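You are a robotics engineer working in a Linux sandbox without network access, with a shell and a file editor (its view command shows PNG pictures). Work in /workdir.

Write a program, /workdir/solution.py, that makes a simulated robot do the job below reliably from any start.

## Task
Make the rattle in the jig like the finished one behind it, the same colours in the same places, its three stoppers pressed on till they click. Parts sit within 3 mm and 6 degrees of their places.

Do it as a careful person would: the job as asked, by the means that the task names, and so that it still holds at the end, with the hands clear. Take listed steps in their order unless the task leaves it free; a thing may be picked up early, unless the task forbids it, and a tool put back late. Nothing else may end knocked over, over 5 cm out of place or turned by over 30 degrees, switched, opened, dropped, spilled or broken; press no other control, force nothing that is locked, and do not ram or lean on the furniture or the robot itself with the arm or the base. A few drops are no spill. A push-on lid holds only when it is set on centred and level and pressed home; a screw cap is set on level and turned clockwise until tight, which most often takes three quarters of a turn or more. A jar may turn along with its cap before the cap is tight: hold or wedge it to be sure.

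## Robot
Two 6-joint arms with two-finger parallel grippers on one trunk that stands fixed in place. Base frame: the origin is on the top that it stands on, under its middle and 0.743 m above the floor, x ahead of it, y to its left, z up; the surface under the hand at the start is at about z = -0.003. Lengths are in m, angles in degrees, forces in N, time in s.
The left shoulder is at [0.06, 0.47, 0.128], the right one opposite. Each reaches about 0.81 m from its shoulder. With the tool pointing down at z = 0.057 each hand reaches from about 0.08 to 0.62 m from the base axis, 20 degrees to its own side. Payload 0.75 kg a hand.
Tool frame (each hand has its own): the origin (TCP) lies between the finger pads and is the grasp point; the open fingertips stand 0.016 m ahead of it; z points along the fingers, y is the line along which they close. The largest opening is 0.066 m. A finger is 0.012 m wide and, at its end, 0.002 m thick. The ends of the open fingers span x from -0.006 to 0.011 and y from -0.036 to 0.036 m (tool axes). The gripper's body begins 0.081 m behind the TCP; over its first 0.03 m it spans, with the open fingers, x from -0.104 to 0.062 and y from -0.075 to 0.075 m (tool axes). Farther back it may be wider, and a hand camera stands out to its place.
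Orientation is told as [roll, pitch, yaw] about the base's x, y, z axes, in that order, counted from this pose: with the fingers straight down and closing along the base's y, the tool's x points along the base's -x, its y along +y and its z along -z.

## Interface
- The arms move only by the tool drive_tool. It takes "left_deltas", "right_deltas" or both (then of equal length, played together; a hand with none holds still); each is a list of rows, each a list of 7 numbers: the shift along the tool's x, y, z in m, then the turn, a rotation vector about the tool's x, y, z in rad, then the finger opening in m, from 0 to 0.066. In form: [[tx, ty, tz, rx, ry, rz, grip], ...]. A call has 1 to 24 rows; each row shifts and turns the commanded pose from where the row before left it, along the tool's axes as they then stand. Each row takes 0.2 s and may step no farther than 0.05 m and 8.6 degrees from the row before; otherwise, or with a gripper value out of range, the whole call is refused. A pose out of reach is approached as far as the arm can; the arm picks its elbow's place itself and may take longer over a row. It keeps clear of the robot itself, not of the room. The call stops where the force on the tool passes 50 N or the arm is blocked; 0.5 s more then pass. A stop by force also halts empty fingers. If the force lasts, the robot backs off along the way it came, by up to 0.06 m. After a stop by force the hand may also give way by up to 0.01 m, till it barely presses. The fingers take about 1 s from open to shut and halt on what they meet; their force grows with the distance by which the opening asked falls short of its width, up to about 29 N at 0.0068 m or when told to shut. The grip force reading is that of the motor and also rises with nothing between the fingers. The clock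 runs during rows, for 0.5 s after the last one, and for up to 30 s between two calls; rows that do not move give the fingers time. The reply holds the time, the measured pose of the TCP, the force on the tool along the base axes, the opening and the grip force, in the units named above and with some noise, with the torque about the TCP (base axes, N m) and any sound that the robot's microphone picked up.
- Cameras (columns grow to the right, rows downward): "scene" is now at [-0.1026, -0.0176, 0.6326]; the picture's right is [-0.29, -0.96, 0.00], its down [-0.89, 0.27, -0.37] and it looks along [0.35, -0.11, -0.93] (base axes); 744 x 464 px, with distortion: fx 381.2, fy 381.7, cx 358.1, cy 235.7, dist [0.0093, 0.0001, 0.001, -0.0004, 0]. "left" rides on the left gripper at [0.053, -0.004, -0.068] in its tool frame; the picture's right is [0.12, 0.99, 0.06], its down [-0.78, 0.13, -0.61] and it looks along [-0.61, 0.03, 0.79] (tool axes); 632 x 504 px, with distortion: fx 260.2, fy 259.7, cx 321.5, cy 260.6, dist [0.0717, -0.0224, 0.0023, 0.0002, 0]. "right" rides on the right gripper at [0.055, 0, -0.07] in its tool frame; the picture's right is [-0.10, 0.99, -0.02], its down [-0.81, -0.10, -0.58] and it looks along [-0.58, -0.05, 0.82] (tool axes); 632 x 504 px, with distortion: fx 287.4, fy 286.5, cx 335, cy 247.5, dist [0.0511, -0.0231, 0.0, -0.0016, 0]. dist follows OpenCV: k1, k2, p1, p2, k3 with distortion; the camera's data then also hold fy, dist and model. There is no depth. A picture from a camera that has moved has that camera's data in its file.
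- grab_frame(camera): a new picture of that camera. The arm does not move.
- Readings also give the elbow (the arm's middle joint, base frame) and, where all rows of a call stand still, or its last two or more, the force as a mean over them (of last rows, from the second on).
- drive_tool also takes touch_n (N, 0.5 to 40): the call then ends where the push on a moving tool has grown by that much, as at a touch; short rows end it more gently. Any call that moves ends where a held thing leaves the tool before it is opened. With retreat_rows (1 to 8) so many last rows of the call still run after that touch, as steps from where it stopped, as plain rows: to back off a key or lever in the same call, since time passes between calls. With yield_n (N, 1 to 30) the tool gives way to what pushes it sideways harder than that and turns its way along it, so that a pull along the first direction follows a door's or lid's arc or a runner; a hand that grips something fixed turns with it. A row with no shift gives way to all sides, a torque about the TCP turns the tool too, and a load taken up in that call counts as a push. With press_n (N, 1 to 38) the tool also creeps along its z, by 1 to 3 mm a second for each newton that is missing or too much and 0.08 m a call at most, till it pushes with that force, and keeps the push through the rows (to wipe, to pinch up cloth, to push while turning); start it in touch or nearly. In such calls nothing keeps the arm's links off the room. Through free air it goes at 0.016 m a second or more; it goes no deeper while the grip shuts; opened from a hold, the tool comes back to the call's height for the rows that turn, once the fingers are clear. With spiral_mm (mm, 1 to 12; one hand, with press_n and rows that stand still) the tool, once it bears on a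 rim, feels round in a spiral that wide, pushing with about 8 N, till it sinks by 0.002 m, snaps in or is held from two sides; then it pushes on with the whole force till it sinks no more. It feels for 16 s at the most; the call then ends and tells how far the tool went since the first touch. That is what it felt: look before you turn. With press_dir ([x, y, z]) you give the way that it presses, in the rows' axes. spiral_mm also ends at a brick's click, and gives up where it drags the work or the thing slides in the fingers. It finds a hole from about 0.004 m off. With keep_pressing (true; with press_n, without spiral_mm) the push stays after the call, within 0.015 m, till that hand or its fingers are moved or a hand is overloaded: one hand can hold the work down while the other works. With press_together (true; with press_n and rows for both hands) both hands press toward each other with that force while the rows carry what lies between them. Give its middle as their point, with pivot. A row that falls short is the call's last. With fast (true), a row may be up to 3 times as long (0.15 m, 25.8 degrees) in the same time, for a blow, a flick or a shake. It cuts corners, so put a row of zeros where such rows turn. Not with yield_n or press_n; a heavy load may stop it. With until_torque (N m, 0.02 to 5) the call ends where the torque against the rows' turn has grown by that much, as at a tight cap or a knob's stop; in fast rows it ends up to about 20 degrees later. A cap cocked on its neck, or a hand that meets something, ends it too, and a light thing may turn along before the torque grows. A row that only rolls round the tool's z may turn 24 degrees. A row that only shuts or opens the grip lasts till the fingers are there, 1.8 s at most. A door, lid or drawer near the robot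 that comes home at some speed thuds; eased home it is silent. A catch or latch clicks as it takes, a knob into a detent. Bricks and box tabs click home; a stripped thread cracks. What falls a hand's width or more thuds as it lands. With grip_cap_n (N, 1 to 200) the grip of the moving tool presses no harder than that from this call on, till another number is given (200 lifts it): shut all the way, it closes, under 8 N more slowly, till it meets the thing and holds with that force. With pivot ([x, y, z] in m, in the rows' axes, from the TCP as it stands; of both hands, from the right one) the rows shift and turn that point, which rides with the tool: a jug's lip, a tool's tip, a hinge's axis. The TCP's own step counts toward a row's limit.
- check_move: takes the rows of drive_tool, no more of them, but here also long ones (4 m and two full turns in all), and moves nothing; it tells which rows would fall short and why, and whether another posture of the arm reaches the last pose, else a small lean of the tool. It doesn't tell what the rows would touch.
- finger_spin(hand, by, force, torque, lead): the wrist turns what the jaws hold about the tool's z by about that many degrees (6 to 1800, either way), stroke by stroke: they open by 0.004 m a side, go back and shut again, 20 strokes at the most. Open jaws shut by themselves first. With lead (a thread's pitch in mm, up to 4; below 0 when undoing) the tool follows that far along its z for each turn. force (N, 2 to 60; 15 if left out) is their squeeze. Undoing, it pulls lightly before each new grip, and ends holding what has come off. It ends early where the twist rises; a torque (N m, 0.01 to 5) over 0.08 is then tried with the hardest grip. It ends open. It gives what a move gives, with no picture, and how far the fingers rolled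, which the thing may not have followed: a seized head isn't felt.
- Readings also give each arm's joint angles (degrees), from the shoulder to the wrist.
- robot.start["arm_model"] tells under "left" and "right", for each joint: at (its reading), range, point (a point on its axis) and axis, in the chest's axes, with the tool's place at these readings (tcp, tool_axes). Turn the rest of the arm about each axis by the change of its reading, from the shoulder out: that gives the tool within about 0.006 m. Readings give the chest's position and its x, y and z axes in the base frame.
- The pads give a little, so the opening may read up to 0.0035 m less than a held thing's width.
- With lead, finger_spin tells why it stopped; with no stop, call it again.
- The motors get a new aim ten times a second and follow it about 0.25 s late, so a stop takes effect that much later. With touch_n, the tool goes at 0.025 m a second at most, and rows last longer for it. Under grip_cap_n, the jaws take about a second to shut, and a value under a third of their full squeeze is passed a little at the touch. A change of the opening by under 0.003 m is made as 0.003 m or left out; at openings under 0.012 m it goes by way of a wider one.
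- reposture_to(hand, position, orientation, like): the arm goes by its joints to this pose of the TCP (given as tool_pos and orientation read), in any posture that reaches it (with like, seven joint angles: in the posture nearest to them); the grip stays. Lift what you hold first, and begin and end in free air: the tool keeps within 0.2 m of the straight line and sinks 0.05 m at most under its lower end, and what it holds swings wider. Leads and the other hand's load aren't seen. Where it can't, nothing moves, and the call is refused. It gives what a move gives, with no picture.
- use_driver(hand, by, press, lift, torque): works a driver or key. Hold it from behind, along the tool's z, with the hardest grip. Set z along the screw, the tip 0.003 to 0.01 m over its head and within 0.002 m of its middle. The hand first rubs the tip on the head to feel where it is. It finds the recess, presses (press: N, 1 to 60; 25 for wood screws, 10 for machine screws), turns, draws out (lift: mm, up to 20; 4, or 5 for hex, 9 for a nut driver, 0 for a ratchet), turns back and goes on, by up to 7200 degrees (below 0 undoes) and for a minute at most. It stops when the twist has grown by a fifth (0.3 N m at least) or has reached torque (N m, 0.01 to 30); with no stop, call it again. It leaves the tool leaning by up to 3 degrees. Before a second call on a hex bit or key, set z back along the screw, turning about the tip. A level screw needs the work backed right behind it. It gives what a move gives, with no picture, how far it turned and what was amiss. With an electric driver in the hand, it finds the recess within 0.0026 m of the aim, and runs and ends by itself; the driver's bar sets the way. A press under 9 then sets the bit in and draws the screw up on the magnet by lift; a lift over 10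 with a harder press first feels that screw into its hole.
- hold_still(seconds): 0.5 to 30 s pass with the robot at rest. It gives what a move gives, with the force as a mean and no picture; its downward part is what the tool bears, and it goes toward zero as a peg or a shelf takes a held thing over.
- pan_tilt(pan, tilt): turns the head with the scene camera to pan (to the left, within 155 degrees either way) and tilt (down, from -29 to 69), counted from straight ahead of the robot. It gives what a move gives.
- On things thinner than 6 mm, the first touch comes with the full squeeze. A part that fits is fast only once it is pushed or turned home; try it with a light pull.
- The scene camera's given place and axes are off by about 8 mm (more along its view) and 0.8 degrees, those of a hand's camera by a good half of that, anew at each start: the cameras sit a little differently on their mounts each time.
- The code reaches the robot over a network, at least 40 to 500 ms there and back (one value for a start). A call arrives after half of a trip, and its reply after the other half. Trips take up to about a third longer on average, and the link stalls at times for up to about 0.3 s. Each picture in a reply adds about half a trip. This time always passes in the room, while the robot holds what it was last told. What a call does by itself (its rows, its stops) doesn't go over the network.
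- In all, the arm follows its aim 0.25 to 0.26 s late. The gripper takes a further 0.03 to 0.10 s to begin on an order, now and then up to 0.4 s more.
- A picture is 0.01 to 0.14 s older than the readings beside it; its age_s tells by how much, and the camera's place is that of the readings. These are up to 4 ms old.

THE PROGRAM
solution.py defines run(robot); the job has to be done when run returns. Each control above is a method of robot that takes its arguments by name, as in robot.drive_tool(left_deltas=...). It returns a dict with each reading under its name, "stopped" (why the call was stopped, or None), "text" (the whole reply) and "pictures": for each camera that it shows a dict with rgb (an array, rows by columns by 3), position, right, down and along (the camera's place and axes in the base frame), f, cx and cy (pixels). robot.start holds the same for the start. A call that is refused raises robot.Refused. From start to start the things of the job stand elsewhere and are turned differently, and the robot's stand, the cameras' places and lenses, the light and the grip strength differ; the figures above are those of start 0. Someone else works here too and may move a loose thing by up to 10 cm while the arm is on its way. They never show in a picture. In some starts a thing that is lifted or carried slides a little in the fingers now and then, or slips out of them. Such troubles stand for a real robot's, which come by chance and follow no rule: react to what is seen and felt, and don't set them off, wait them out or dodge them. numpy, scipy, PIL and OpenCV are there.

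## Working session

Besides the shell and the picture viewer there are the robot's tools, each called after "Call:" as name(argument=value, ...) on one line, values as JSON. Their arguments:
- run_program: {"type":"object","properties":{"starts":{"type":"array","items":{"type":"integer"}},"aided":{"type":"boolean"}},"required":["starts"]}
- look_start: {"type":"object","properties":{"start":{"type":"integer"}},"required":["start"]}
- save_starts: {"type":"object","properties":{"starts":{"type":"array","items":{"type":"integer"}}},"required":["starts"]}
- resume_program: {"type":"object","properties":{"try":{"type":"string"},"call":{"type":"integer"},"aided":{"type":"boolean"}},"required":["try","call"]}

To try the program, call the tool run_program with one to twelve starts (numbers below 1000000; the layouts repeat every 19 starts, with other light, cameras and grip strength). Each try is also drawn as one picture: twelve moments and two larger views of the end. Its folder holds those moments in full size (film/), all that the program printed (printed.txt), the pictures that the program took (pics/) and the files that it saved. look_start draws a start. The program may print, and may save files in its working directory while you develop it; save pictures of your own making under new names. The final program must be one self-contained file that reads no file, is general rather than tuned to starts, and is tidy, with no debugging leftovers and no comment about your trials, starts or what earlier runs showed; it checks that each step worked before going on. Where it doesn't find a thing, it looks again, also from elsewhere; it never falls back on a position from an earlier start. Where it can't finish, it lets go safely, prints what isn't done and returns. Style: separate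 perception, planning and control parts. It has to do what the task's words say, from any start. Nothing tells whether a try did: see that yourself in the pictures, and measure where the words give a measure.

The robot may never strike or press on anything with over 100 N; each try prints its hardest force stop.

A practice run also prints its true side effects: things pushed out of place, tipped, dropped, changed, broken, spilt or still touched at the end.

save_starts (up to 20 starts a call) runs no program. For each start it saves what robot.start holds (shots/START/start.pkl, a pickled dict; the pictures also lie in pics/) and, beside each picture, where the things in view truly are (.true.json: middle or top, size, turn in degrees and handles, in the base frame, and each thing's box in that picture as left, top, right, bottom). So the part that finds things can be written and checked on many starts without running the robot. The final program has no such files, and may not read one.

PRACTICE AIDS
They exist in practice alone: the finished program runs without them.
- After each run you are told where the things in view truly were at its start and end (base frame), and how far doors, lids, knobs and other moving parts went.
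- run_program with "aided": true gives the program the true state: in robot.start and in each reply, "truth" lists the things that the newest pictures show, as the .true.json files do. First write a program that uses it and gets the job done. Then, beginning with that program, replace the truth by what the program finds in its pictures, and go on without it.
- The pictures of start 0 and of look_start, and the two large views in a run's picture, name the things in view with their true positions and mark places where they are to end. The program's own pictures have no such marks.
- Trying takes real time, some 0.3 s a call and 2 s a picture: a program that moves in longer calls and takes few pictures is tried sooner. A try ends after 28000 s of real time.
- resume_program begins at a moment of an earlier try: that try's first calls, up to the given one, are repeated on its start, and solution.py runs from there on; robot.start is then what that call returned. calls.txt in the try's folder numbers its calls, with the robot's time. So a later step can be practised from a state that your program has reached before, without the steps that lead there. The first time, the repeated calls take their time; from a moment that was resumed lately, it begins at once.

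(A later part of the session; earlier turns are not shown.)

```bash
cd /workdir && cat src/40* src/50*
```

```text
# ======================================================================================
# Planning
# ======================================================================================

TIP = (TIP_FRONT + TIP_BACK) / 2
PAD = TIP - 4.5 * MM * UP  # where the middle of a held part lies in the tool's frame
FINGER_POINTS = np.array([[x, y, 16 - up] for up in (0, 3, 6, 9, 13, 18, 24, 32, 42)
                          for x in np.linspace(-3 - 0.16 * up, 8 + 0.27 * up, 4) for y in (0, 2 + 0.27 * up)]) * MM
PALM_POINTS = np.vstack([[[x, y, -81] for x in np.linspace(-104, 62, 7) for y in np.linspace(-75, 75, 7)],
                         corners(np.array([[35, -30, -130], [80, 30, -66]])),
                         circle(60, -150, 8), circle(60, -220, 8)]) * MM
HEAD_POSES = ((0.0, 60.0), (-30.0, 66.0), (30.0, 66.0), (0.0, 50.0))  # pan and tilt in degrees
SWERVES = np.radians(sorted(np.arange(-180, 180, 7.5), key=abs))
PITCHES = np.radians([0, -8, 8, -15, 15, -22, 22, -28, 28, -34, 34])


def hand_pose(point, yaw, pitch=0.0, own=PAD):
    """The tool facing along yaw, its fingers swung forward by pitch, with its own point at a point."""
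    rotation = turn(z=yaw) @ turn(y=-pitch) @ FINGERS_DOWN
    return frame(rotation, point - rotation @ own)


def facing(pose):
    return heading(pose[:, 1]) - 90 * DEG


def level_distances(points, obstacles):
    """The distance of each point from each obstacle as seen from above; negative inside."""
    x, y, yaw, half_x, half_y, rounding, _ = obstacles.T
    offset = (points[:, :1] - x + 1j * (points[:, 1:2] - y)) * np.exp(-1j * yaw)
    along, across = abs(offset.real) - half_x, abs(offset.imag) - half_y
    return np.hypot(np.maximum(along, 0), np.maximum(across, 0)) + np.minimum(np.maximum(along, across), 0) - rounding


@dataclass
class Grasp:
    pose: np.ndarray
    opening: float
    cost: float
    pinch: bool  # the fingertips cannot get under the rim of a bottle top


class Planner:
    """Chooses poses and paths that the arms can reach and that keep clear of the things."""

    def __init__(self, bench):
        self.bench, self.calibration = bench, bench.calibration

    def shoulder(self, side):
        return self.calibration.kinematics[side].shoulder

    def bearing(self, side, point):
        return heading(point - self.shoulder(side))

    def outward(self, side, point, angle):
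        """The rotation that swings the fingers away from the shoulder."""
        return turn(*angle * np.cross(turn(z=self.bearing(side, point))[:, 0], UP))

    def reaches(self, side, pose, rise=0.0):
        kinematics = self.calibration.kinematics[side]
        wrist = apply(pose, -kinematics.links[2] * UP)
        return (length((wrist - kinematics.shoulder)[:2]) > 0.13
                and abs(wrap(facing(pose) - self.bearing(side, wrist))) < 155 * DEG
                and all(kinematics.slack(kinematics.inverse(shifted(pose, UP * up)) - self.calibration.offsets(side)) > 0
                        for up in {0.0, rise}))

    def gaps(self, pose, opening, obstacles):
        """The room around each point of the hand, less a margin that grows away from the fingertips."""
        finger = np.vstack([FINGER_POINTS, KNUCKLE]) + [0, opening / 2, 0]
        own = np.vstack([finger, finger * [1, -1, 1], PALM_POINTS])
        points = apply(pose, own)
        room = np.maximum(level_distances(points, obstacles), points[:, 2:] - obstacles[:, 6]).min(1)
        return np.minimum(room, points[:, 2] - self.calibration.table) - 0.08 * (TIP_Z - own[:, 2])

    def free(self, side, pose):
        return self.reaches(side, pose, 0.02) and self.gaps(pose, MAX_OPENING, self.bench.obstacles()).min() > 15 * MM

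    def swing(self, side, start, goal, tuck):
        """A path around the shoulder, drawn in by tuck half way."""
        shoulder = self.shoulder(side) * [1, 1, 0]
        ends, leans = [], []
        for pose in (start, goal):
            bearing = self.bearing(side, pose[:3, 3])
            ends.append([length((pose[:3, 3] - shoulder)[:2]), pose[2, 3], bearing, bearing + wrap(facing(pose) - bearing)])
            leans.append(frame(turn(z=-facing(pose)) @ pose[:3, :3]))
        steps = abs(np.subtract(*ends)) / [0.035, 0.035, 4 * DEG, 7.5 * DEG]
        path = []
        for share in np.linspace(0, 1, int(steps.max() + tuck / 0.03) + 3):
            radius, height, bearing, yaw = np.average(ends, 0, [1 - share, share])
            point = shoulder + turn(z=bearing) @ [radius - tuck * np.sin(np.pi * share), 0, height]
            path.append(frame(turn(z=yaw) @ blend(*leans, share)[:3, :3], point))
        return path

    def hop(self, side, start, goal, opening):
        """The lowest clear path that rises, swings across and comes down on the goal, or None."""
        obstacles = self.bench.obstacles()

        def clear(pose):
            return self.reaches(side, pose) and all(
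                self.gaps(shifted(pose, -20 * MM * UP), width, obstacles).min() > 0
                and self.gaps(pose, width, obstacles)[:len(FINGER_POINTS)].min() > 20 * MM for width in (0.0, opening))

        for height, tuck in itertools.product(self.calibration.table + np.arange(0.06, 0.27, 0.015), (0, 0.06, 0.14)):
            first, last = (shifted(pose, UP * max(height - pose[2, 3], 0)) for pose in (start, goal))
            path = self.swing(side, first, last, tuck)
            if all(clear(pose) for pose in path[:0:-1]):
                return path + [goal]
        return None

    def drawn_in(self, side, bearing, radius=0.2):
        return hand_pose(self.shoulder(side) + turn(z=bearing) @ [radius, 0, 0.1], bearing)

    def route(self, side, start, goal, opening):
        """A clear path, if need be by way of poses near the shoulder, or None."""
        hubs = [self.drawn_in(side, self.bearing(side, pose[:3, 3])) for pose in (start, goal)]
        for stops in ([], hubs[:1], hubs[1:], hubs):
            legs = [self.hop(side, *ends, opening) for ends in zip([start, *stops], [*stops, goal])]
            if all(legs):
                return sum(legs, [])
        return None

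    def parkings(self, side):
        inward = -np.sign(self.shoulder(side)[1])
        poses = (self.drawn_in(side, inward * bearing) for bearing in np.radians([0, 15, -15, 30, -30, 45, 60, 75, 90]))
        return (pose for pose in poses if self.free(side, pose))

    def viewpoints(self, side, point, yaw, height, behind):
        """Poses with the camera so high over and so far behind a point, facing about along yaw."""
        camera = self.calibration.brackets[side][:3, 3]
        choices = itertools.product(np.arange(-180, 180, 15) * DEG, np.arange(-16, 50, 8) * DEG, (0, 0.03, 0.07))
        for swerve, lean, rise in sorted(choices, key=lambda c: abs(c[0]) + 3 * abs(c[1]) + 20 * c[2]):
            leaning = self.outward(side, point, lean) @ turn(z=yaw + swerve)
            sight, rotation = leaning @ [behind, 0, -height - rise], leaning @ FINGERS_DOWN
            pose = frame(rotation, point + sight * (height + rise) / min(sight[2], -0.01) - rotation @ camera)
            if self.free(side, pose):
                yield pose

    def threading_side(self):
        middle = apply(self.calibration.jig(), [PIN_X[1], 0, 0])
        return min(SIDES, key=lambda side: length(middle - self.shoulder(side)))

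    def on_rest(self, point):
        return (abs(apply(invert(self.bench.rest), point) - 3 * MM * UP) < [0.02, 0.012, 0.008]).all()

    def side_for(self, point, now=None):
        """The arm that takes a part at a point: the threading one if it reaches it."""
        side = self.threading_side()
        reach = {name: length((point - self.shoulder(name))[:2]) - 0.02 * (name == now) for name in SIDES}
        near = reach[side] < (0.58 if now in (None, side) else 0.55)
        return side if near or self.on_rest(point) else min(reach, key=reach.get)

    def grip_point(self, part):
        """A part's middle; on the handle the fingers must close about the handle's middle."""
        if not self.on_rest(part.centre):
            return part.centre
        return apply(self.bench.rest, apply(invert(self.bench.rest), part.centre) * [1, 0, 1])

    def grasps(self, side, part, yaw_now):
        """The ways for one hand to take a part across its axis, its top toward the palm, the best first."""
        point, obstacles, grasps = self.grip_point(part), self.bench.obstacles(part), []
        bearing = self.bearing(side, point)
        depths = [(6.5 * MM, False), (part.half, True)] if part.shape is CAP else [(4.5 * MM, False)]
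        ahead = heading(part.axis) if abs(part.axis[2]) < 0.98 else heading(self.bench.rest[:, 0])
        for yaw, pitch, (depth, pinch) in itertools.product(ahead + SWERVES, PITCHES, depths):
            pose = hand_pose(point, yaw, pitch, TIP - depth * UP)
            _, across, along = part.axis @ pose[:3, :3]
            if abs(across) > 0.1 or not self.reaches(side, pose, 0.06):
                continue
            tilt = np.arccos(np.clip(abs(along) if part.shape is BEAD else -along, -1, 1))
            tested = shifted(pose, UP * (0 if depth > 6 * MM else 3 * MM))
            shut = self.gaps(tested, 2 * part.radius, obstacles)
            for slack in (14 * MM, 8 * MM):
                gaps = np.minimum(shut, self.gaps(tested, 2 * part.radius + slack, obstacles))
                cost = (np.exp(-gaps / (2.5 * MM)).sum() / 3 - 60 * slack + 8 * tilt + 100 * pinch
                        + 0.1 * abs(wrap(yaw - bearing)) + 0.3 * abs(wrap(yaw - yaw_now)))
                opening = 2 * (part.radius + length(point - part.centre)) + slack
                grasps += [Grasp(pose, opening, cost, pinch)] * int(gaps.min() > 0)
        return sorted(grasps, key=lambda grasp: grasp.cost)

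    def carries(self, side, held, point, yaw, lean):
        """Tool poses that hold a part with its foot at a point, facing about along yaw.

        The part is as upright as the hand's room and reach allow, and leans by no more than is given.
        """
        righting = turn_vector(turn_between(FINGERS_DOWN @ held.axis, UP))
        obstacles = self.bench.obstacles()
        for angle, swerve in sorted(itertools.product(np.linspace(0, lean, int(lean / (6 * DEG)) + 3), SWERVES),
                                    key=lambda choice: 15 * choice[0] + abs(choice[1])):
            eased = turn(*unit(righting) * max(length(righting) - angle, 0))
            for rotation in (turn(z=yaw + swerve) @ eased,
                             self.outward(side, point, min(angle, 30 * DEG)) @ turn(z=yaw + swerve) @ turn(*righting)):
                pose = frame(rotation @ FINGERS_DOWN, point) @ frame(origin=-held.centre)
                pose = shifted(pose, UP * max(point[2] - apply(pose, held.points)[:, 2].min(),
                                              self.calibration.table - apply(pose, BLADE)[:, 2].min()))
                if self.reaches(side, pose, 0.025) and all(
                        self.gaps(shifted(pose, UP * 2 * MM), 2 * held.radius + slack, obstacles).min() > 0
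                        for slack in (0, 12 * MM)):
                    yield pose
                    break

    def sweep(self, shape):
        """Places to look at all over the table, those near where such parts are kept first."""
        points = plane_grid(0.51, 0.17, 0.17, 14 * MM).reshape(-1, 3)
        return apply(self.bench.ground, points[np.argsort(length(points - [-0.3 if shape is CAP else 0.3, 0, 0]))])

    def free_spots(self, sides):
        """Bare places on the table within easy reach of these arms, the best first."""
        points = (plane_grid(0.3, 0.6, 0.02) + [0.25, 0, self.calibration.table]).reshape(-1, 3)
        obstacles = self.bench.obstacles()
        room = level_distances(points, obstacles)
        reach = np.max([length((points - self.shoulder(side))[:, :2]) for side in sides], 0)
        away = length(points - self.bench.ground[:3, 3])
        merit = np.minimum(room - np.clip(obstacles[:, 6], 0, 0.08), 0.07).min(1) - 0.1 * abs(reach - 0.38) - 0.1 * away
        return [points[k] for k in np.argsort(-merit) if room[k].min() > 0.03 and 0.22 < reach[k] < 0.55 and away[k] < 0.35]
# ======================================================================================
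# Control
# ======================================================================================


class Mishap(Exception):
    """A step did not work out; it may be tried again."""


def read_pose(reply, side):
    rotation = Rotation.from_euler("xyz", reply[f"{side}_orientation"], degrees=True).as_matrix()
    return frame(rotation @ FINGERS_DOWN, reply[f"{side}_tool_pos"])


class Arm:
    """Moves one hand to true poses, allowing for the joints' offsets and their friction."""

    PLAY = np.radians([0.12, 0.27, 0.32, 0.1, 0.14, 0.1])  # how far a moving joint trails its command
    PLAY_BY_REACH = np.radians([0, 1.55, 0, 0, 0, 0])
    STIFFNESS = np.array([100, 290, 250, 80, 50, 10])  # N m per radian
    HARDEST_PUSH = 43.0

    def __init__(self, robot, side, calibration):
        self.robot, self.side, self.calibration = robot, side, calibration
        self.kinematics = calibration.kinematics[side]
        self.reply = robot.start
        self.command = read_pose(self.reply, side)
        self.width = min(self.opening, MAX_OPENING)
        self.lag = np.zeros(6)
        self.closed = self.clicked = False

    @property
    def opening(self):
        return self.reply[f"{self.side}_opening"]

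    @property
    def gripping(self):
        return self.opening > self.width + 2 * MM

    @property
    def push(self):
        return self.reply[f"{self.side}_ft_force"][2]

    @property
    def joints(self):
        return self.kinematics.inverse(read_pose(self.reply, self.side))

    @property
    def pose(self):
        return self.kinematics.forward(self.joints + self.calibration.offsets(self.side))

    def drive(self, commands, **options):
        """Send commanded poses as rows, cut into steps that the robot accepts."""
        poses = [self.command]
        for command in commands:
            step = invert(poses[-1]) @ command
            count = int(max(length(step[:3, 3]) / 0.048, length(turn_vector(step[:3, :3])) / (8.4 * DEG))) + 1
            poses += [blend(poses[-1], command, (k + 1) / count) for k in range(count)]
        steps = [invert(before) @ after for before, after in zip(poses, poses[1:])]
        rows = [np.r_[step[:3, 3], turn_vector(step[:3, :3]), self.width].tolist() for step in steps]
        self.command = poses[-1]
        for first in range(0, len(rows), 24):
            self.reply = self.robot.drive_tool(**{f"{self.side}_deltas": rows[first:first + 24]}, **options)
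            self.clicked |= any(sound in str(self.reply.get("heard")) for sound in ("snap", "click"))
            trouble = self.reply["stopped"] or next((key for key in self.reply if "out of reach" in key), None)
            if trouble:
                self.command, self.lag = read_pose(self.reply, self.side), np.zeros(6)
                raise Mishap(trouble)

    def follow(self, path):
        """Pass through true poses; each joint's command leads it by its play."""
        joints = self.joints
        bias = np.clip(wrap(self.kinematics.inverse(self.command) - joints - self.lag), -4 * DEG, 4 * DEG)
        commands = []
        for pose in path:
            target = self.kinematics.inverse(pose) - self.calibration.offsets(self.side)
            play = self.PLAY + self.PLAY_BY_REACH * length((pose[:3, 3] - self.kinematics.shoulder)[:2])
            self.lag = np.clip(self.lag + 8 * (target - joints), -play, play)
            commands.append(self.kinematics.forward(target + bias + self.lag))
            joints = target
        self.drive(commands)

    def glide(self, goal, step=8 * MM):
        """Go straight to a pose in steps of the given length."""
        start = self.pose
        count = int(length((goal - start)[:3, 3]) / step) + 1
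        self.follow([blend(start, goal, (k + 1) / count) for k in range(count)])

    def settle(self, goal, sideways=0.8 * MM, upward=1.0 * MM):
        """Correct the pose till the fingertips are where the goal has them; the wrist does the last bit."""
        for _ in range(8):
            pose = self.pose
            miss = apply(goal, PAD) - apply(pose, PAD)
            if miss[2] < 0 and self.push > 15:
                break
            if abs(miss[2]) > upward or length(miss[:2]) > max(3 * MM, sideways):
                self.follow([goal])
            elif length(miss[:2]) > sideways:
                wrist = apply(pose, -self.kinematics.links[2] * UP)
                lever = apply(pose, PAD) - wrist
                self.follow([frame(turn_between(lever, lever + miss * [1, 1, 0]), wrist) @ shifted(pose, -wrist)])
            else:
                break

    def set_width(self, width, squeeze=200):
        """Move the fingers and wait till they are there or have met something."""
        self.closed = width < self.opening
        self.width = float(np.clip(width, 0, MAX_OPENING))
        for _ in range(6):
            before = self.opening
            self.drive([self.command] * 3, grip_cap_n=squeeze)
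            if min(abs(self.opening - before), abs(self.opening - self.width)) < 1 * MM:
                break

    def rise(self, height=0.03):
        self.glide(shifted(self.pose, UP * height))

    def press(self):
        """Push straight down, ever harder, till there is a click or the push is as hard as it may be.

        Each joint is wound up by the torque that the push asks of it, so that the fingertips do not drag.
        """
        start, joints = self.kinematics.inverse(self.command), self.kinematics.inverse(self.pose)
        levers = np.array([(apply(self.pose, TIP) - apply(self.kinematics.forward(joints + step), TIP))[2] / 1e-5
                           for step in 1e-5 * np.eye(6)])
        for force in np.arange(4, 64, 4):
            if self.clicked or self.push > self.HARDEST_PUSH:
                break
            self.drive([self.kinematics.forward(start + force * levers / self.STIFFNESS)])
        self.drive([blend(self.command, self.kinematics.forward(start), share) for share in (0.25, 0.5, 0.75, 1.0)])

    def look(self):
        """A new view of the hand's camera, with the fingers hidden."""
        view = View(self.side, self.robot.grab_frame(camera=self.side)["pictures"][self.side])
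        view.opening = self.opening
        self.calibration.place(view)
        return view.without(finger_bodies(view))
```

```bash
cd /workdir && cat src/20* src/34* src/36*
```

```text
# ======================================================================================
# The shapes of things
# ======================================================================================

# The jig's frame: x from the handle to the far pin, y toward the finished rattle, z from the
# table. The jig, the boards and the parts share one scale factor, which is measured.
PIN_X = np.array([-21.0, 44.0, 109.0]) * MM
PIN_RADIUS = 2.0 * MM
PIN_TOP = 63.2 * MM
PADDLE_TOP = 22.0 * MM
PLATE = np.array([[-158, -44.6, 0], [158, 44.6, 10.1]]) * MM
RAILS = np.array([[[-35.4, -35.7, 10.1], [123.5, -22.7, 18.9]], [[-35.4, 22.7, 10.1], [123.5, 35.7, 18.9]],
                  [[135, -21.8, 10.1], [147.4, 21.8, 18.9]], [[-148.2, -21.8, 10.1], [-135, 21.8, 18.9]]]) * MM
STICK = np.array([[[-44.5, -22.7, 10.1], [135, 22.7, 22]], [[-135, -13, 10.1], [-44.5, 13, 22]]]) * MM
PINS = np.array([[[x - PIN_RADIUS, -PIN_RADIUS, PADDLE_TOP], [x + PIN_RADIUS, PIN_RADIUS, PIN_TOP]]
                 for x in PIN_X])
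REST = np.array([-66 * MM, 0, PADDLE_TOP])  # a bottle top that lies here overhangs the handle on both sides
SCREWS = np.array([[x, y, 11.0] for x in (-145.6, 145.6) for y in (-35.0, 35.0)]) * MM
SCREW_RADIUS = 3.7 * MM
BOARD = np.array([[-90, -60, 0], [90, 60, 12]]) * MM
BOARD_PEGS = np.array([[x, y, 12] for x in (-60, 0, 60) for y in (-30, 30)]) * MM


class Shape:
    """A convex body around its origin; ring is the radius of a white ring on its top."""

    def __init__(self, name, points, ring=None):
        self.name, self.points, self.ring = name, points, ring
        self.radius, self.half = points[:, 0].max(), points[:, 2].max()


def lathed(*rings):
    return np.vstack([circle(radius * MM, height * MM) for radius, height in rings])


CAP = Shape("bottle top", lathed((15.4, -3.25), (13.3, 3.25)), ring=9.85 * MM)
BEAD = Shape("bead", lathed((7.1, -8), (8.6, -4), (8.6, 4), (7.1, 8)))
STOPPER = Shape("stopper", lathed((7.9, -8), (8, 4.6), (5, 8)))
SHAPES = {"red": CAP, "yellow": CAP, "green": CAP, "white": BEAD, "black": BEAD, "blue": BEAD,
          "orange": STOPPER, "wood": Shape("board", corners(BOARD))}
PART_COLOURS = list(SHAPES)[:7]
PIN = lathed((2.0, 22.0), (2.0, 60.7), (0.8, 63.2))
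LAYERS = (CAP, BEAD, CAP, STOPPER)
SEATS = np.array([25.25, 36.5, 42.1, 62.8]) * MM  # the heights of the layers' middles

# The finished rattle leans back on its stand; the stand's frame lies on the table under it.
STAND = np.array([[[-172, -46, 0], [172, 66, 92]], [[-162, -28, 0], [162, 72, 156]]]) * MM
BEYOND_STAND = np.array([[-2000, 200, 0], [2000, 2000, 2000]]) * MM  # the hands keep out of it
ON_STAND = frame(turn(x=-20 * DEG), [0, 0, 109 * MM]) @ frame(origin=[0, 0, -40.5 * MM])


@dataclass(eq=False)
class Thing:
    """A part or a board. Its pose holds the scale, and its z runs from foot to top."""

    colour: str
    pose: np.ndarray
    score: float = 0.0
    spread: np.ndarray = field(default_factory=lambda: np.zeros((3, 3)))  # the covariance of its place

    @property
    def shape(self):
        return SHAPES[self.colour]

    @property
    def centre(self):
        return self.pose[:3, 3]

    @property
    def axis(self):
        return unit(self.pose[:3, 2])

    @property
    def radius(self):
        return self.shape.radius * length(self.pose[:3, 0])

    @property
    def half(self):
        return self.shape.half * length(self.pose[:3, 0])

    @property
    def points(self):
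        return apply(self.pose, self.shape.points)

    def seen_in(self, pose):
        """The same thing in another frame, in which the present one has this pose."""
        return Thing(self.colour, pose @ self.pose, self.score, pose[:3, :3] @ self.spread @ pose[:3, :3].T)


# A finger in the tool's frame, with y counted outward from its gripping face.
MAX_OPENING = 0.066
TIP_Z = 16.0 * MM
TIP_FRONT = np.array([7.8 * MM, 0.0, TIP_Z])
TIP_BACK = np.array([-2.3 * MM, 0.0, TIP_Z])
TIP_OUTER = TIP_FRONT + [0.0, 1.4 * MM, 0.0]
BACK_EDGE = np.array([-0.159, 0.0, -1.0])
OUTER_EDGE = np.array([0.266, 0.260, -1.0])
BLADE = np.array([TIP_FRONT, TIP_BACK, TIP_OUTER, TIP_BACK + 0.085 * BACK_EDGE,
                  TIP_OUTER + 0.075 * OUTER_EDGE])
KNUCKLE = corners(np.array([[-10, 4, -62], [22, 36, -26]]) * MM)

# The robot's fixed parts, in the base frame: the arms' plates and housings, and the head's post.
ROBOT = np.array([[[-205, 360, 0], [170, 580, 12]], [[-190, 395, 0], [135, 545, 110]],
                  [[-205, -580, 0], [170, -360, 12]], [[-190, -545, 0], [135, -395, 110]],
                  [[-52, -52, 0], [52, 52, 50]], [[-110, -32, 0], [34, 32, 400]]]) * MM
# ======================================================================================
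# Perception: the parts
# ======================================================================================


def likeness(colour, colours):
    """How much like a thing of this colour pixels look: about 1 more on it than beside it."""
    red, green = np.moveaxis(chroma(colours), -1, 0)
    blue = np.maximum(-2 * (red + green) - 0.4, 0)
    if colour == "white":
        return 0.7 * np.log(colours.min(-1) + 12) - 0.8 * np.maximum(red + green, 0)
    if colour == "black":
        return -0.7 * np.log(colours.max(-1) + 12) - 0.7 * blue
    level = {"red": 3 * (red - 0.7 * abs(green) - 0.04), "green": 4 * np.minimum(-red, green),
             "yellow": 2.5 * (green - 2 * abs(red)) + 0.2, "orange": 3.5 * np.minimum(red, green + 0.1) + 0.5,
             "blue": blue, "wood": 4 * warmth(colours)}[colour]
    return np.maximum(level, 0)


def likeness_picture(view, colour):
    if colour not in view.cache:
        view.cache[colour] = likeness(colour, cv2.GaussianBlur(view.rgb, (0, 0), 1.0))
    return view.cache[colour]


def find_spots(view, colour, plane, half):
    """The places on a level plane that stand out like a part of this colour, the best first."""
    step = 2 * MM
    points = apply(plane, plane_grid(*half, step))
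    pixels = view.project(points)
    level = view.sample(pixels, likeness_picture(view, colour))
    radius = SHAPES[colour].radius / step
    smooth = cv2.GaussianBlur(level, (0, 0), 0.8)
    ring = np.round(circle(radius + 3.5, count=12)[:, :2]).astype(int)
    around = np.sort([np.roll(smooth, shift, (0, 1)) for shift in ring], 0)[-3]
    ring = np.round(circle(0.5 * radius, count=8)[:, :2]).astype(int)
    within = np.sort([np.roll(smooth, shift, (0, 1)) for shift in ring], 0)[:6].mean(0)
    scores = (within - around) * view.shows(pixels)
    peaks = (scores > 0.08) & (scores == cv2.dilate(scores, np.ones((2 * round(1.3 * radius) + 1,) * 2)))
    return sorted(zip(scores[peaks], points[peaks]), key=lambda spot: -spot[0])


def loop_in_picture(view, pose, loop):
    """The pixels of a closed loop given in a thing's frame, and its outward normals."""
    pixels = view.project(apply(pose, loop))
    normals = unit((np.roll(pixels, 1, 0) - np.roll(pixels, -1, 0))[:, ::-1] * [-1, 1])
    return pixels, normals * np.sign(((pixels - pixels.mean(0)) * normals).sum())


def outline_of(view, shape, pose):
    return silhouette(shape.points, apply(invert(pose), view.pose[:3, 3]), 64 if shape.radius < 0.02 else 150)


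def outline_contrast(view, thing, offsets=np.zeros((1, 1, 2))):
    """How much more like a thing it looks just inside its outline than outside, for each shift of it."""
    pixels, normals = loop_in_picture(view, thing.pose, outline_of(view, thing.shape, thing.pose))
    level = likeness_picture(view, thing.colour)
    inside, outside = (view.sample(pixels + offsets + way * normals, level) for way in (-3, 3))
    shown = view.shows(pixels + offsets)
    return (np.clip(inside - outside, -0.5, 0.5) * shown).sum(1) / np.maximum(shown.sum(1), 0.6 * len(pixels))


def fit_thing(view, thing, turns, shifts, search):
    """Fit a thing to a view: the thing in its new pose, scored by the share of its outline that is met.

    turns and shifts tell by how much it may have moved, about and along the base's axes; search is
    how far away it is looked for. Blur and glare swell an outline, so that is fitted as well.
    """
    shape = thing.shape

    def posed(values):
        return frame(turn(*values[:3]) @ thing.pose[:3, :3], thing.centre + values[3:6])

    def edges(pixels, normals, reach):
        return find_edges(view, pixels, normals, reach, lambda colours: likeness(thing.colour, colours), 0.4)

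    def measure(values, reach):
        loops = [(outline_of(view, shape, posed(values)), edges, 0.5 if shape.ring else 1.0, 1)]
        if shape.ring and unit(apply(invert(posed(values)), view.pose[:3, 3]))[2] > 0.35:
            loops.append((circle(shape.ring, shape.half, 64), functools.partial(find_ridges, view), 1.5, 0))
        tried, matches = 0, []
        for points, finder, weight, swelling in loops:
            pixels, normals = loop_in_picture(view, posed(values), points)
            found, strength = finder(pixels + swelling * values[6] * normals, normals, reach)
            used = view.shows(pixels) & (strength > 0.07)
            tried += view.shows(pixels).sum()
            matches.append((points[used], found[used], weight * normals[used], np.full(used.sum(), weight * swelling)))
        points, found, normals, swelling = (np.concatenate(column) for column in zip(*matches))
        return tried, lambda v: ((view.project(apply(posed(v), points)) - found) * normals).sum(1) + swelling * v[6]

    if apply(invert(view.pose), thing.centre)[2] < 0.03:
        return Thing(thing.colour, thing.pose)
    span = search * view.focal[0] / length(thing.centre - view.pose[:3, 3])
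    offsets = plane_grid(span, span, 2)[..., :2].reshape(-1, 1, 2)
    scores = outline_contrast(view, thing, offsets) * (1 - 0.15 * length(offsets[:, 0]) / (span + 2))
    outline = outline_of(view, shape, thing.pose)
    expected = view.project(apply(thing.pose, outline))
    target, weights = expected + offsets[scores.argmax()], view.shows(expected)[:, None] / 3
    start = np.r_[np.zeros(6), 0.8 * (thing.colour == "white")]
    covariance = np.diag(np.r_[turns * np.ones(3), shifts * np.ones(3), 0.7] ** 2)
    covariance[3:6, 3:6] += thing.spread
    rough, _ = solve(lambda v: ((view.project(apply(posed(v), outline)) - target) * weights).ravel(),
                     start, start, covariance, 100.0)
    fit = fit_outline(measure, rough, start, covariance, (7, 5, 3, 3))
    return Thing(thing.colour, posed(fit.values), fit.matched / max(fit.tried, 30), fit.covariance[3:6, 3:6])


def confirmed(view, part):
    """Whether a known part is where it has been fitted."""
    return part.score > 0.5 and outline_contrast(view, part)[0] > 0.04


def recognised(view, part):
    """How surely a fitted outline is a part of its colour: from 0.7 to 1, or else 0."""
    pixels = view.project(apply(part.pose, outline_of(view, part.shape, part.pose)))
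    inside = np.vstack([pixels + share * (pixels.mean(0) - pixels) for share in (0.15, 0.35, 0.55)])
    sureness = (part.score + outline_contrast(view, part)[0]) / 1.5
    if sureness < 0.7 or not view.shows(inside).any():
        return 0
    hue = warmth(np.median(view.sample(inside[view.shows(inside)]), 0))
    bluer_than_table = np.percentile(warmth(view.rgb[::4, ::4]), 15) - 0.05
    low, high = {"blue": (-1, bluer_than_table), "black": (bluer_than_table, 0.2), "white": (-0.17, 0.17),
                 "orange": (0.3, 1)}.get(part.colour, (-1, 1))
    return sureness * (low < hue < high)


def locate_part(view, colour, point, scale):
    """The part that stands or lies near a point, or None."""
    def fitted(rotation, turns):
        return fit_thing(view, Thing(colour, frame(rotation * scale, point)), np.radians(turns), 10 * MM, 7 * MM)

    best = fitted(np.eye(3), 1.5)
    if best.score < 0.9:
        tilt, turns = (18, 6) if SHAPES[colour] is CAP else (90, [1.5, 1.5, 25])
        others = [fitted(turn(z=angle * DEG) @ turn(y=tilt * DEG), turns) for angle in range(0, 360, 40)]
        other = max(others + [fitted(turn(y=np.pi), 1.5)] * (SHAPES[colour] is not BEAD), key=lambda part: part.score)
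        best = other if other.score > max(best.score + 0.08, 0.7) else best
    best.score = recognised(view, best)
    return best if best.score else None
# ======================================================================================
# Perception: the map of the table
# ======================================================================================

SEEN_ONCE, SEEN_TWICE, JUST_HANDLED = 1, 2, 4  # added to the score of a part on the map


def name_colour(shape, colour, stopper):
    """The name of a part's colour; a stopper in the same light tells how bright white would be."""
    if shape is CAP:
        hues = {"red": 0 * DEG, "yellow": 78 * DEG, "green": 140 * DEG}
        return min(hues, key=lambda name: abs(wrap(heading(chroma(colour)) - hues[name])))
    if likeness("blue", colour) > 0.2 and colour.max() > 0.3 * stopper.max():
        return "blue"
    return "white" if colour.min() > 0.42 * stopper.max() else "black"


class Bench:
    """What is known of the things on the table."""

    def __init__(self, calibration):
        self.calibration = calibration
        self.stand_from_jig = None
        self.boards = []
        self.parts = []  # the loose ones, and spots that may be some

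    @property
    def ground(self):
        """The jig's frame without its scale."""
        jig = self.calibration.jig()
        return frame(jig[:3, :3] / self.calibration.scale, jig[:3, 3])

    @property
    def stand(self):
        return self.ground @ self.stand_from_jig

    @property
    def rest(self):
        """The frame of the place on the handle where a bottle top changes hands."""
        return self.calibration.jig() @ self.calibration.stick() @ frame(origin=REST)

    def find_stand(self, view):
        """Look behind the jig for the row of three stoppers on the finished rattle."""
        known = self.stand_from_jig is not None
        around = self.stand_from_jig if known else frame(origin=[0, 0.25, 0])
        shifts = plane_grid(*(0.03, 0.04) if known else (0.1, 0.07), 2 * MM)
        beyond_wood = np.maximum(likeness_picture(view, "orange") - 0.9, 0)
        level = cv2.GaussianBlur(beyond_wood, (0, 0), 1.0 if view.name == "scene" else 5.0)

        def orange(pin, aside):
            point = apply(around @ ON_STAND @ seat(pin, 3), [aside, 0, 0])
            return view.sample(view.project(apply(self.ground, point + shifts)), level)

        scores = np.cbrt(np.prod([np.maximum(orange(pin, 0) - (orange(pin, 0.025) + orange(pin, -0.025)) / 2, 0)
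                                  for pin in range(3)], 0))
        if scores.max() > 0.15:
            self.stand_from_jig = shifted(around, shifts.reshape(-1, 3)[scores.argmax()])
        return scores.max() > 0.15

    def read_pattern(self, view):
        """The finished rattle's colours, pin by pin from the bottom up, or None."""
        pattern = []
        for pin in range(3):
            guess = Thing("orange", self.stand @ ON_STAND @ seat(pin, 3))
            stopper = fit_thing(view, guess, 0.5 * DEG, 4 * MM, 10 * MM)
            front = heading(apply(invert(stopper.pose), view.pose[:3, 3]))
            colours = []
            for shape, height in zip(LAYERS, SEATS - SEATS[3] - [0, 3 * MM, 0, 0]):
                points = [turn(z=front + angle) @ [0.95 * shape.radius, 0, height] for angle in np.linspace(-0.8, 0.8, 15)]
                pixels = view.project(apply(stopper.pose, points))
                if stopper.score < 0.5 or view.shows(pixels).mean() < 0.6:
                    return None
                colours.append(np.median(view.sample(pixels[view.shows(pixels)]), 0))
            pattern.append((*(name_colour(LAYERS[k], colours[k], colours[3]) for k in range(3)), "orange"))
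        return tuple(pattern)

    def open_table(self, view):
        """A copy of a view in which the stand, the robot's feet and the mounted parts are hidden."""
        bodies = [apply(self.stand, corners(box)) for box in STAND] + [corners(box) for box in ROBOT[[1, 3, 4]]]
        return view.without(bodies + stack_bodies(self.calibration.jig(), self.calibration.filled), 1)

    def find_boards(self, view):
        jig = self.calibration.jig()
        view, self.boards = self.open_table(view).without([apply(jig, corners(PLATE))], 0), []
        for _ in range(2):
            score, pose = match_from_above(view, BOARD[None], [1], jig, 0.55, np.arange(0, 180, 4) * DEG)
            if score > 0.65:
                self.boards.append(fit_thing(view, Thing("wood", pose), [1e-4, 1e-4, 3 * DEG], [0.01, 0.01, 1e-4], 4 * MM))
                view.hide(self.boards[-1].points, 0)
        return len(self.boards) == 2

    def spot_parts(self, view):
        """Take the likeliest spots of each colour in a head camera's view for the loose parts."""
        view = self.open_table(view)
        plane = frame(origin=[0.2, 0, self.calibration.table + 14 * MM])
        self.parts = [Thing(colour, frame(np.eye(3) * self.calibration.scale, point), min(score, 1.0))
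                      for colour in PART_COLOURS for score, point in find_spots(view, colour, plane, (0.45, 0.68))[:4]]

    def examine(self, views, point):
        """Bring the map up to date around a point by two views from near by; gives the parts seen in both."""
        views = [self.open_table(view) for view in views]
        for number, board in enumerate(self.boards):
            if length(board.centre - point) < 0.16:
                found = fit_thing(views[0], board, [1e-4, 1e-4, 3 * DEG], [0.01, 0.01, 2 * MM], 20 * MM)
                self.boards[number] = found if found.score > 0.6 else board
        plane = frame(origin=[*point[:2], self.calibration.table + 14 * MM])
        seen = []
        for colour, (first, second) in itertools.product(PART_COLOURS, (views, views[::-1])):
            for score, spot in find_spots(first, colour, plane, (0.15, 0.15))[:4]:
                known = any(part.colour == colour and length((part.centre - spot)[:2]) < 12 * MM for part in seen)
                part = locate_part(first, colour, spot, self.calibration.scale) if score > 0.12 and not known else None
                if part is not None:
                    again = fit_thing(second, part, np.radians([1.5, 1.5, 10]), 0.7 * MM, 12 * MM)
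                    sureness = recognised(second, again)
                    again.score, part.score = SEEN_TWICE + (part.score + sureness) / 2, SEEN_ONCE + part.score
                    seen.append(again if sureness else part)
        unseen = [part for part in self.parts if length(part.centre - point) > 0.1 or not any(
            view.shows(view.project(part.centre + circle(part.radius + 5 * MM))).all() for view in views)]
        self.parts = []
        for part in sorted(seen, key=lambda part: -part.score) + unseen:
            if all(length(part.centre - other.centre) > 13 * MM for other in self.parts):
                self.parts.append(part)
        return [part for part in self.parts if part in seen and part.score > SEEN_TWICE]

    def obstacles(self, spare=None):
        """All that stands on the table, but for one part, as rows of x, y, yaw, half sizes, rounding and top.

        A doubtful spot on the jig is taken for a piece of the jig.
        """
        def block(pose, box):
            middle, half = apply(pose, box.mean(0)), length(pose[:3, 0]) * (box[1] - box[0]) / 2
            return [*middle[:2], heading(pose[:, 0]), *half[:2], 0, middle[2] + half[2]]

        def post(point, radius, height):
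            return [*point[:2], 0, 0, 0, radius, point[2] + height]

        jig = self.calibration.jig()
        rows = [block(np.eye(4), box) for box in ROBOT] + [block(jig, box) for box in JIG_BOXES]
        rows += [post(arm.shoulder, 0.045, 0.17) for arm in self.calibration.kinematics.values()]
        rows += [block(self.stand, box) for box in (*STAND, BEYOND_STAND)]
        rows += [post(body.mean(0), np.ptp(body[:, 0]) / 2, np.ptp(body[:, 2]) / 2)
                 for body in stack_bodies(jig, self.calibration.filled)]
        for board in self.boards:
            rows += [block(board.pose, BOARD)] + [post(peg, 2 * MM, 6 * MM) for peg in apply(board.pose, BOARD_PEGS)]
        rows += [post(part.centre, part.radius, part.half) for part in self.parts if part is not spare
                 and (part.score > SEEN_TWICE or (abs(apply(invert(jig), part.centre)) > PLATE[1])[:2].any())]
        return np.array(rows)
```

```bash
cd /workdir && cat dev/lg.py; python3 dev/lg.py 20:5 320 385
```

```text
import sys,re
a,b=sys.argv[1].split(':'); lo,hi=int(sys.argv[2]),int(sys.argv[3]); skip=sys.argv[4] if len(sys.argv)>4 else 'miss|>check|>find_stick|find_stick|^ *check_held|^ *aim |>aim|>sight|^ *sight|viewpoint|>go|>let_go'
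n=0
for l in open(f'/workdir/runs/{int(a):03d}_start{b}/log.txt'):
    m=re.match(r'\s+#(\d+)',l) or re.search(r'view(\d+)',l)
    if m: n=max(n,int(m.group(1)))
    if lo<=n<=hi and not re.search(skip,l):
        l=re.sub(r' +',' ',l.strip()).replace('[ ','[').replace(' ]',']')
        l=re.sub(r'^(fit_thing view\d+) <.*?> ->',r'\1',l); l=re.sub(r'wob\[\S+ \S+ \S+','wob[',l)
        l=re.sub(r" \{'stops so far.*?\}",'',l)
        if l!=globals().get('last'): print(l[:330])
        last=l
#320 t450 l n24 [243.6 -4.2 53.1] [-2.4, 33.3, -128.0] F [-4.5, 24.6, -0.5] w23.8>30.1/9.9
#321 t452 l n2 [242.2 -7.7 29.9] [-3.2, 36.6, -131.8] F [-2.1, 13.7, 1.9] w23.8>30.1/9.8
go -> [246.1 -4.9 35.9]y-128t[22.4 28.5] 0.8s
#322 t452 l n1 [242.3 -8.6 18.2] [-2.8, 36.5, -131.2] F [-3.5, 13.2, 3.2] w23.8>30.1/9.6
#323 t454 l n3 [242.5 -9.7 10.3] [-2.6, 35.8, -131.3] F [-1.0, 1.8, 4.6] w23.8>30.1/9.3
#324 t455 l n3 [242.4 -10.8 8.9] [-2.5, 35.5, -131.4] F [0.8, -6.2, 4.0] w42.8>43.1/0.1 {'grip_cap_n': 200}
#325 t456 l n4 [242.8 -10.3 31.3] [-2.4, 35.5, -131.5] F [1.4, -10.7, -5.4] w42.8>43.1/0.1
mount -> False 2.7s
>mount yellow 0
>find yellow
>inspect [249.8 -0.7 10.5]
#326 t461 l n21 [263.6 459.7 243.2] [-4.1, -2.9, -2.2] F [10.3, -1.7, 4.2] w42.8>43.1/0.0
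go -> [262.6 470. 239.5]y0t[0. 0.] 0.0s
#327 t467 r n21 [229.6 30.1 69.5] [-2.6, 2.0, 66.3] F [-6.9, -24.4, -3.1] w66.0>66.0/0.0
go -> [233.6 38. 77.8]y68t[0. 0.] 0.0s
#329 t469 r n6 [311.3 3.6 79.3] [-1.0, 1.6, 66.5] F [-13.6, -23.2, -4.0] w66.0>66.0/0.0
go -> [307.7 8. 77.8]y68t[0. 0.] 0.0s
locate_part view328 yellow [221.8 -16.7 10.7] -> <yellow [223. -17. 0.6] ax[-0.3 -0.2 -57.3] q0.98> 53/55 sw-0.24 0.1s
fit_thing view330 <yellow [222.8 -17.6 0.3] ax[-0.3 -0.1 -57.3] q0.90> 27/27 sw-0.19 0.0s
locate_part view330 white [229.8 -16.7 10.7] -> <white [233.7 -17.7 21.7] ax[-0.1 0.5 57.3] q0.72> 24/31 sw1.02 0.1s
fit_thing view328 <white [237.9 -19.4 31.9] ax[-0.1 0.6 57.3] q0.05> 3/64 sw0.67 0.0s
inspect -> [<yellow [222.8 -17.6 0.3] ax[-0.3 -0.1 -57.3] q2.91>] 2.7s
>inspect [222.8 -17.6 0.3]
#331 t475 r n8 [192.5 23. 65.5] [-0.3, 1.9, 103.4] F [3.9, 13.3, -3.3] w66.0>66.0/0.1
go -> [187.4 27.4 67.6]y-255t[0. 0.] 0.0s
#333 t477 r n6 [265.3 -8.2 67.7] [0.3, 2.0, 103.8] F [9.1, 23.4, 0.7] w66.0>66.0/0.2
go -> [262.7 0.3 67.6]y-255t[0. 0.] 0.0s
locate_part view332 yellow [218.8 -17.6 10.7] -> <yellow [222.8 -16.7 -0.5] ax[-0.1 -0.1 -57.3] q0.99> 47/48 sw-0.20 0.1s
fit_thing view334 <yellow [222.6 -16.8 -0.9] ax[-0.2 -0.3 -57.3] q1.00> 64/64 sw-0.46 0.0s
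inspect -> [<yellow [222.6 -16.8 -0.9] ax[-0.2 -0.3 -57.3] q2.99>] 1.4s
find -> <yellow [222.6 -16.8 -0.9] ax[-0.2 -0.3 -57.3] q4.00> 4.1s
>pick <yellow [222.6 -16.8 -0.9] ax[-0.2 -0.3 -57.3] q4.00>
>approach <yellow [222.6 -16.8 -0.9] ax[-0.2 -0.3 -57.3] q4.00>
#335 t481 r n8 [228.1 -25.1 37.4] [1.0, -27.0, 136.0] F [1.8, 3.0, 5.2] w44.8>45.0/0.2
go -> [225.2 -19.3 33.7]y-223t[-19.6 18.4] 0.0s
approach -> <grasp [225.2 -19.3 11.7]y-223t[-19.6 18.4] w45 c124.7> 0.7s
fit_thing view336 <yellow [222.5 -16.1 -0.1] ax[1. -1.5 -57.3] q0.69> 44/64 sw-0.89 0.0s
#337 t482 r n1 [225.6 -25.2 24.1] [2.2, -27.5, 135.5] F [3.0, 4.0, 5.9] w44.8>45.0/0.0
#338 t484 r n7 [227.6 -23.6 12.9] [1.3, -28.2, 135.4] F [6.3, -4.7, 30.3] w44.8>46.8/6.0
fit_thing view339 <yellow [222.1 -16. -0.] ax[1.1 -1. -57.3] q0.97> 62/64 sw-0.17 0.0s
#340 t486 r n3 [226.6 -21.2 13.] [0.7, -28.3, 135.5] F [1.2, -4.0, 24.2] w23.8>29.8/32.6 {'grip_cap_n': 200}
#341 t487 r n3 [226.7 -21.1 12.9] [0.7, -28.3, 135.5] F [2.1, -4.3, 23.5] w23.8>29.8/32.0 {'grip_cap_n': 200}
#342 t489 r n3 [226.9 -20.8 13.] [0.6, -28.3, 135.5] F [-6.4, -13.8, 20.2] w23.8>30.7/6.1 {'grip_cap_n': 4}
#343 t490 r n6 [225.6 -25.2 31.] [2.3, -27.0, 135.3] F [-1.9, -2.5, -9.3] w23.8>30.7/5.8
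fit_thing view344 <yellow [223.3 -16.9 18.5] ax[1.4 -2. -57.2] q1.00> 47/47 sw-0.37 0.0s
held <yellow [4.2 -0.1 14.6] ax[28.8 0. 49.5] q1.00>
>set_down
>lay
#345 t495 r n18 [254.1 -131.1 48.7] [-2.2, 43.7, 87.2] F [1.3, 4.9, 4.9] w23.8>30.7/6.6
go -> [249.8 -127. 38.4]y-270t[0. -38.7] 0.5s
#346 t496 r n1 [253.9 -133.8 27.5] [-2.0, 44.3, 87.4] F [3.2, 5.1, 4.9] w23.8>30.7/5.0
#347 t497 r n2 [253.2 -133.7 20.5] [-1.8, 44.5, 87.8] F [-4.7, -12.2, 4.5] w23.8>30.7/5.7
#348 t499 r n3 [253.2 -133.6 20.4] [-1.8, 44.5, 87.8] F [-2.0, -4.5, -0.3] w42.8>42.5/0.1 {'grip_cap_n': 200}
#349 t501 r n4 [250.1 -131.9 40.1] [-1.6, 44.8, 88.3] F [-0.5, -1.7, -7.9] w42.8>42.5/0.1
mount -> False 5.4s
>mount yellow 0
>find yellow
>inspect [249.9 -141.3 9.8]
#350 t503 r n8 [227.7 -97.3 79.5] [-0.3, 1.8, 93.5] F [7.3, 15.8, 0.0] w66.0>65.4/0.0
go -> [223.1 -90.7 77.2]y-265t[0. 0.] 0.0s
#352 t505 r n6 [296.3 -137.9 77.6] [0.3, 1.6, 93.5] F [6.6, 11.3, -2.0] w66.0>65.4/0.0
go -> [292.3 -130.7 77.2]y-265t[0. 0.] 0.0s
locate_part view351 yellow [251.9 -147.3 10.7] -> <yellow [252.6 -149.9 -0.1] ax[-0.2 -0. -57.3] q0.97> 36/37 sw-0.22 0.2s
fit_thing view353 <yellow [252.7 -150. -1.1] ax[-0.2 -0.2 -57.3] q1.00> 64/64 sw-0.32 0.0s
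locate_part view353 orange [355.9 -75.3 10.7] -> <orange [362.2 -75.5 10.] ax[56.7 8.1 0.1] q0.70> 8/28 sw-0.52 0.1s
fit_thing view351 <orange [362.7 -75.8 9.6] ax[57.1 4.4 -0.3] q0.36> 23/64 sw-1.32 0.0s
inspect -> [<yellow [252.7 -150. -1.1] ax[-0.2 -0.2 -57.3] q2.98>] 1.3s
find -> <yellow [252.7 -150. -1.1] ax[-0.2 -0.2 -57.3] q4.00> 1.3s
>pick <yellow [252.7 -150. -1.1] ax[-0.2 -0.2 -57.3] q4.00>
>approach <yellow [252.7 -150. -1.1] ax[-0.2 -0.2 -57.3] q4.00>
#354 t510 r n8 [251.2 -158.5 33.6] [1.7, -21.3, 128.3] F [1.3, 1.9, 6.4] w44.8>44.6/0.1
go -> [254.1 -151.7 33.8]y-231t[-13.6 16.6] 0.0s
approach -> <grasp [254.1 -151.7 11.8]y-231t[-13.6 16.6] w45 c125.5> 0.7s
fit_thing view355 <yellow [252.8 -149.4 -0.3] ax[0.3 -0.9 -57.3] q0.78> 50/64 sw-0.55 0.0s
#356 t511 r n1 [252. -157.5 24.9] [1.9, -21.3, 128.4] F [-7.9, -6.1, 4.2] w44.8>44.6/0.0
#357 t513 r n7 [253.1 -156.7 13.4] [1.4, -22.3, 128.2] F [-1.8, -10.8, 34.8] w44.8>46.5/6.6
fit_thing view358 <yellow [252.2 -148.4 0.1] ax[2. -3.2 -57.2] q0.66> 42/64 sw-1.09 0.0s
#359 t514 r n3 [252.4 -157.6 13.3] [1.7, -22.3, 127.9] F [-3.1, -4.2, -0.5] w23.8>44.0/0.0 {'grip_cap_n': 200} stopped in row 1 (right hand): the force on the tool passed its limit at 62 N (the readings are from after the stop); the commanded pose is now the measured one
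!! pick Mishap('stopped in row 1 (right hand): the force on the tool passed its limit at 62 N (the readings are from after the stop); the commanded pose is now the measured one')
>recover
#360 t515 r n3 [252.1 -157.2 13.5] [1.7, -22.4, 127.9] F [3.1, 1.9, 0.6] w41.8>40.9/0.1 {'grip_cap_n': 200}
#361 t517 r n4 [251.6 -158.6 40.] [2.1, -22.2, 127.8] F [-1.1, -1.3, -10.0] w41.8>40.9/0.0
>mount yellow 0
>find yellow
>inspect [252.7 -150. -1.1]
#362 t521 r n18 [251.5 -134.6 65.9] [-1.8, 0.5, 22.7] F [-7.4, -12.5, -1.9] w66.0>66.0/0.0
go -> [249.9 -126.8 66.2]y24t[0. 0.] 0.0s
#364 t523 r n6 [319.2 -174.5 66.4] [-1.7, 0.9, 22.7] F [-11.4, -11.3, -2.0] w66.0>66.0/0.1
go -> [318.4 -168.1 66.2]y24t[0. 0.] 0.0s
locate_part view363 yellow [248.7 -150. 10.7] -> <yellow [252. -149.9 1.5] ax[-0.2 -0.3 -57.3] q1.00> 64/64 sw-0.18 0.1s
fit_thing view365 <yellow [252.9 -150. -0.1] ax[-0. -0.3 -57.3] q0.97> 36/37 sw0.09 0.0s
inspect -> [<yellow [252.9 -150. -0.1] ax[-0. -0.3 -57.3] q2.98>] 0.8s
find -> <yellow [252.9 -150. -0.1] ax[-0. -0.3 -57.3] q4.00> 0.8s
>pick <yellow [252.9 -150. -0.1] ax[-0. -0.3 -57.3] q4.00>
>approach <yellow [252.9 -150. -0.1] ax[-0. -0.3 -57.3] q4.00>
#366 t528 r n12 [255.1 -154.6 38.] [-0.3, -35.4, -7.4] F [1.3, 4.5, 6.9] w44.8>45.0/0.0
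go -> [248.1 -149.5 34.]y-6t[31.9 -3.2] 0.0s
approach -> <grasp [248.1 -149.5 12.]y-6t[31.9 -3.2] w45 c123.1> 0.6s
fit_thing view367 <yellow [252.6 -150.5 -0.2] ax[-0.7 0.1 -57.3] q0.97> 62/64 sw0.01 0.0s
#368 t529 r n1 [253.7 -155.1 28.5] [-0.4, -35.3, -6.7] F [0.9, 3.4, 6.2] w44.8>45.0/0.1
#369 t531 r n7 [252.9 -153.2 16.6] [-0.4, -36.2, -6.0] F [-10.8, -14.2, 38.4] w44.8>47.7/8.5
fit_thing view370 <yellow [252.7 -150.5 0.3] ax[-1.2 0.2 -57.3] q0.98> 63/64 sw-0.08 0.0s
#371 t532 r n3 [252.6 -152.8 16.5] [-0.7, -36.5, -5.4] F [-0.7, 1.8, -0.1] w23.8>40.6/0.1 {'grip_cap_n': 200} stopped in row 1 (right hand): the force on the tool passed its limit at 61 N (the readings are from after the stop); the commanded pose is now the measured one
!! pick Mishap('stopped in row 1 (right hand): the force on the tool passed its limit at 61 N (the readings are from after the stop); the commanded pose is now the measured one')
>recover
#372 t533 r n3 [252.6 -152.8 16.5] [-0.7, -36.5, -5.4] F [-0.8, -0.5, -1.0] w41.8>40.9/0.0 {'grip_cap_n': 200}
#373 t535 r n4 [251.5 -156.3 43.] [-1.2, -36.2, -5.7] F [0.3, -2.2, -9.8] w41.8>41.5/0.0
>mount yellow 0
>find yellow
>inspect [252.9 -150. -0.1]
#374 t540 r n21 [212.3 -106.6 66.5] [0.8, 1.6, 127.6] F [-4.2, -13.9, -0.8] w66.0>66.0/0.0
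go -> [208. -99.6 67.2]y-231t[0. 0.] 0.0s
#376 t542 r n6 [278.4 -147.3 64.3] [1.2, 1.3, 128.0] F [8.6, 13.7, -0.6] w66.0>66.0/0.0
go -> [276.5 -141. 67.2]y-231t[0. 0.] 0.0s
locate_part view375 yellow [250.9 -144. 10.7] -> <yellow [253.2 -148.5 -0.2] ax[-0.1 -0.1 -57.3] q0.87> 28/29 sw-0.17 0.1s
fit_thing view377 <yellow [253. -148.7 -0.9] ax[-0. -0.1 -57.3] q0.98> 63/64 sw-0.40 0.0s
inspect -> [<yellow [253. -148.7 -0.9] ax[-0. -0.1 -57.3] q2.93>] 1.0s
find -> <yellow [253. -148.7 -0.9] ax[-0. -0.1 -57.3] q4.00> 1.0s
>pick <yellow [253. -148.7 -0.9] ax[-0. -0.1 -57.3] q4.00>
>approach <yellow [253. -148.7 -0.9] ax[-0. -0.1 -57.3] q4.00>
#378 t547 r n14 [257.3 -154.3 38.] [1.9, -29.1, -157.3] F [0.6, 0.1, 5.0] w44.8>45.0/0.1
go -> [256.2 -147.2 33.7]y-156t[-24.5 -11.1] 0.0s
approach -> <grasp [256.2 -147.2 11.7]y-156t[-24.5 -11.1] w45 c124.9> 0.6s
fit_thing view379 <yellow [252.5 -149. -0.1] ax[0.1 0. -57.3] q0.89> 57/64 sw-0.58 0.0s
#380 t548 r n1 [257.9 -153.9 27.7] [2.3, -28.6, -157.3] F [3.2, 3.5, 5.5] w44.8>45.0/0.0
#381 t549 r n1 [256.6 -154.7 26.2] [2.6, -29.1, -157.4] F [-1.9, -3.5, 2.1] w44.8>45.0/0.1
#382 t551 r n7 [257.6 -154.7 15.6] [1.9, -28.9, -156.8] F [6.1, 6.3, 29.8] w44.8>44.6/0.1
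fit_thing view383 <yellow [251.7 -148.8 -0.2] ax[0.5 -0.1 -57.3] q0.97> 62/64 sw-0.60 0.0s
#384 t553 r n3 [258.2 -155.2 15.6] [1.9, -28.8, -157.7] F [7.1, 5.0, 31.2] w23.8>29.1/31.4 {'grip_cap_n': 200}
#385 t554 r n3 [258.2 -155.2 15.6] [1.9, -28.8, -157.7] F [7.4, 3.9, 31.8] w23.8>29.1/31.3 {'grip_cap_n': 200}
```

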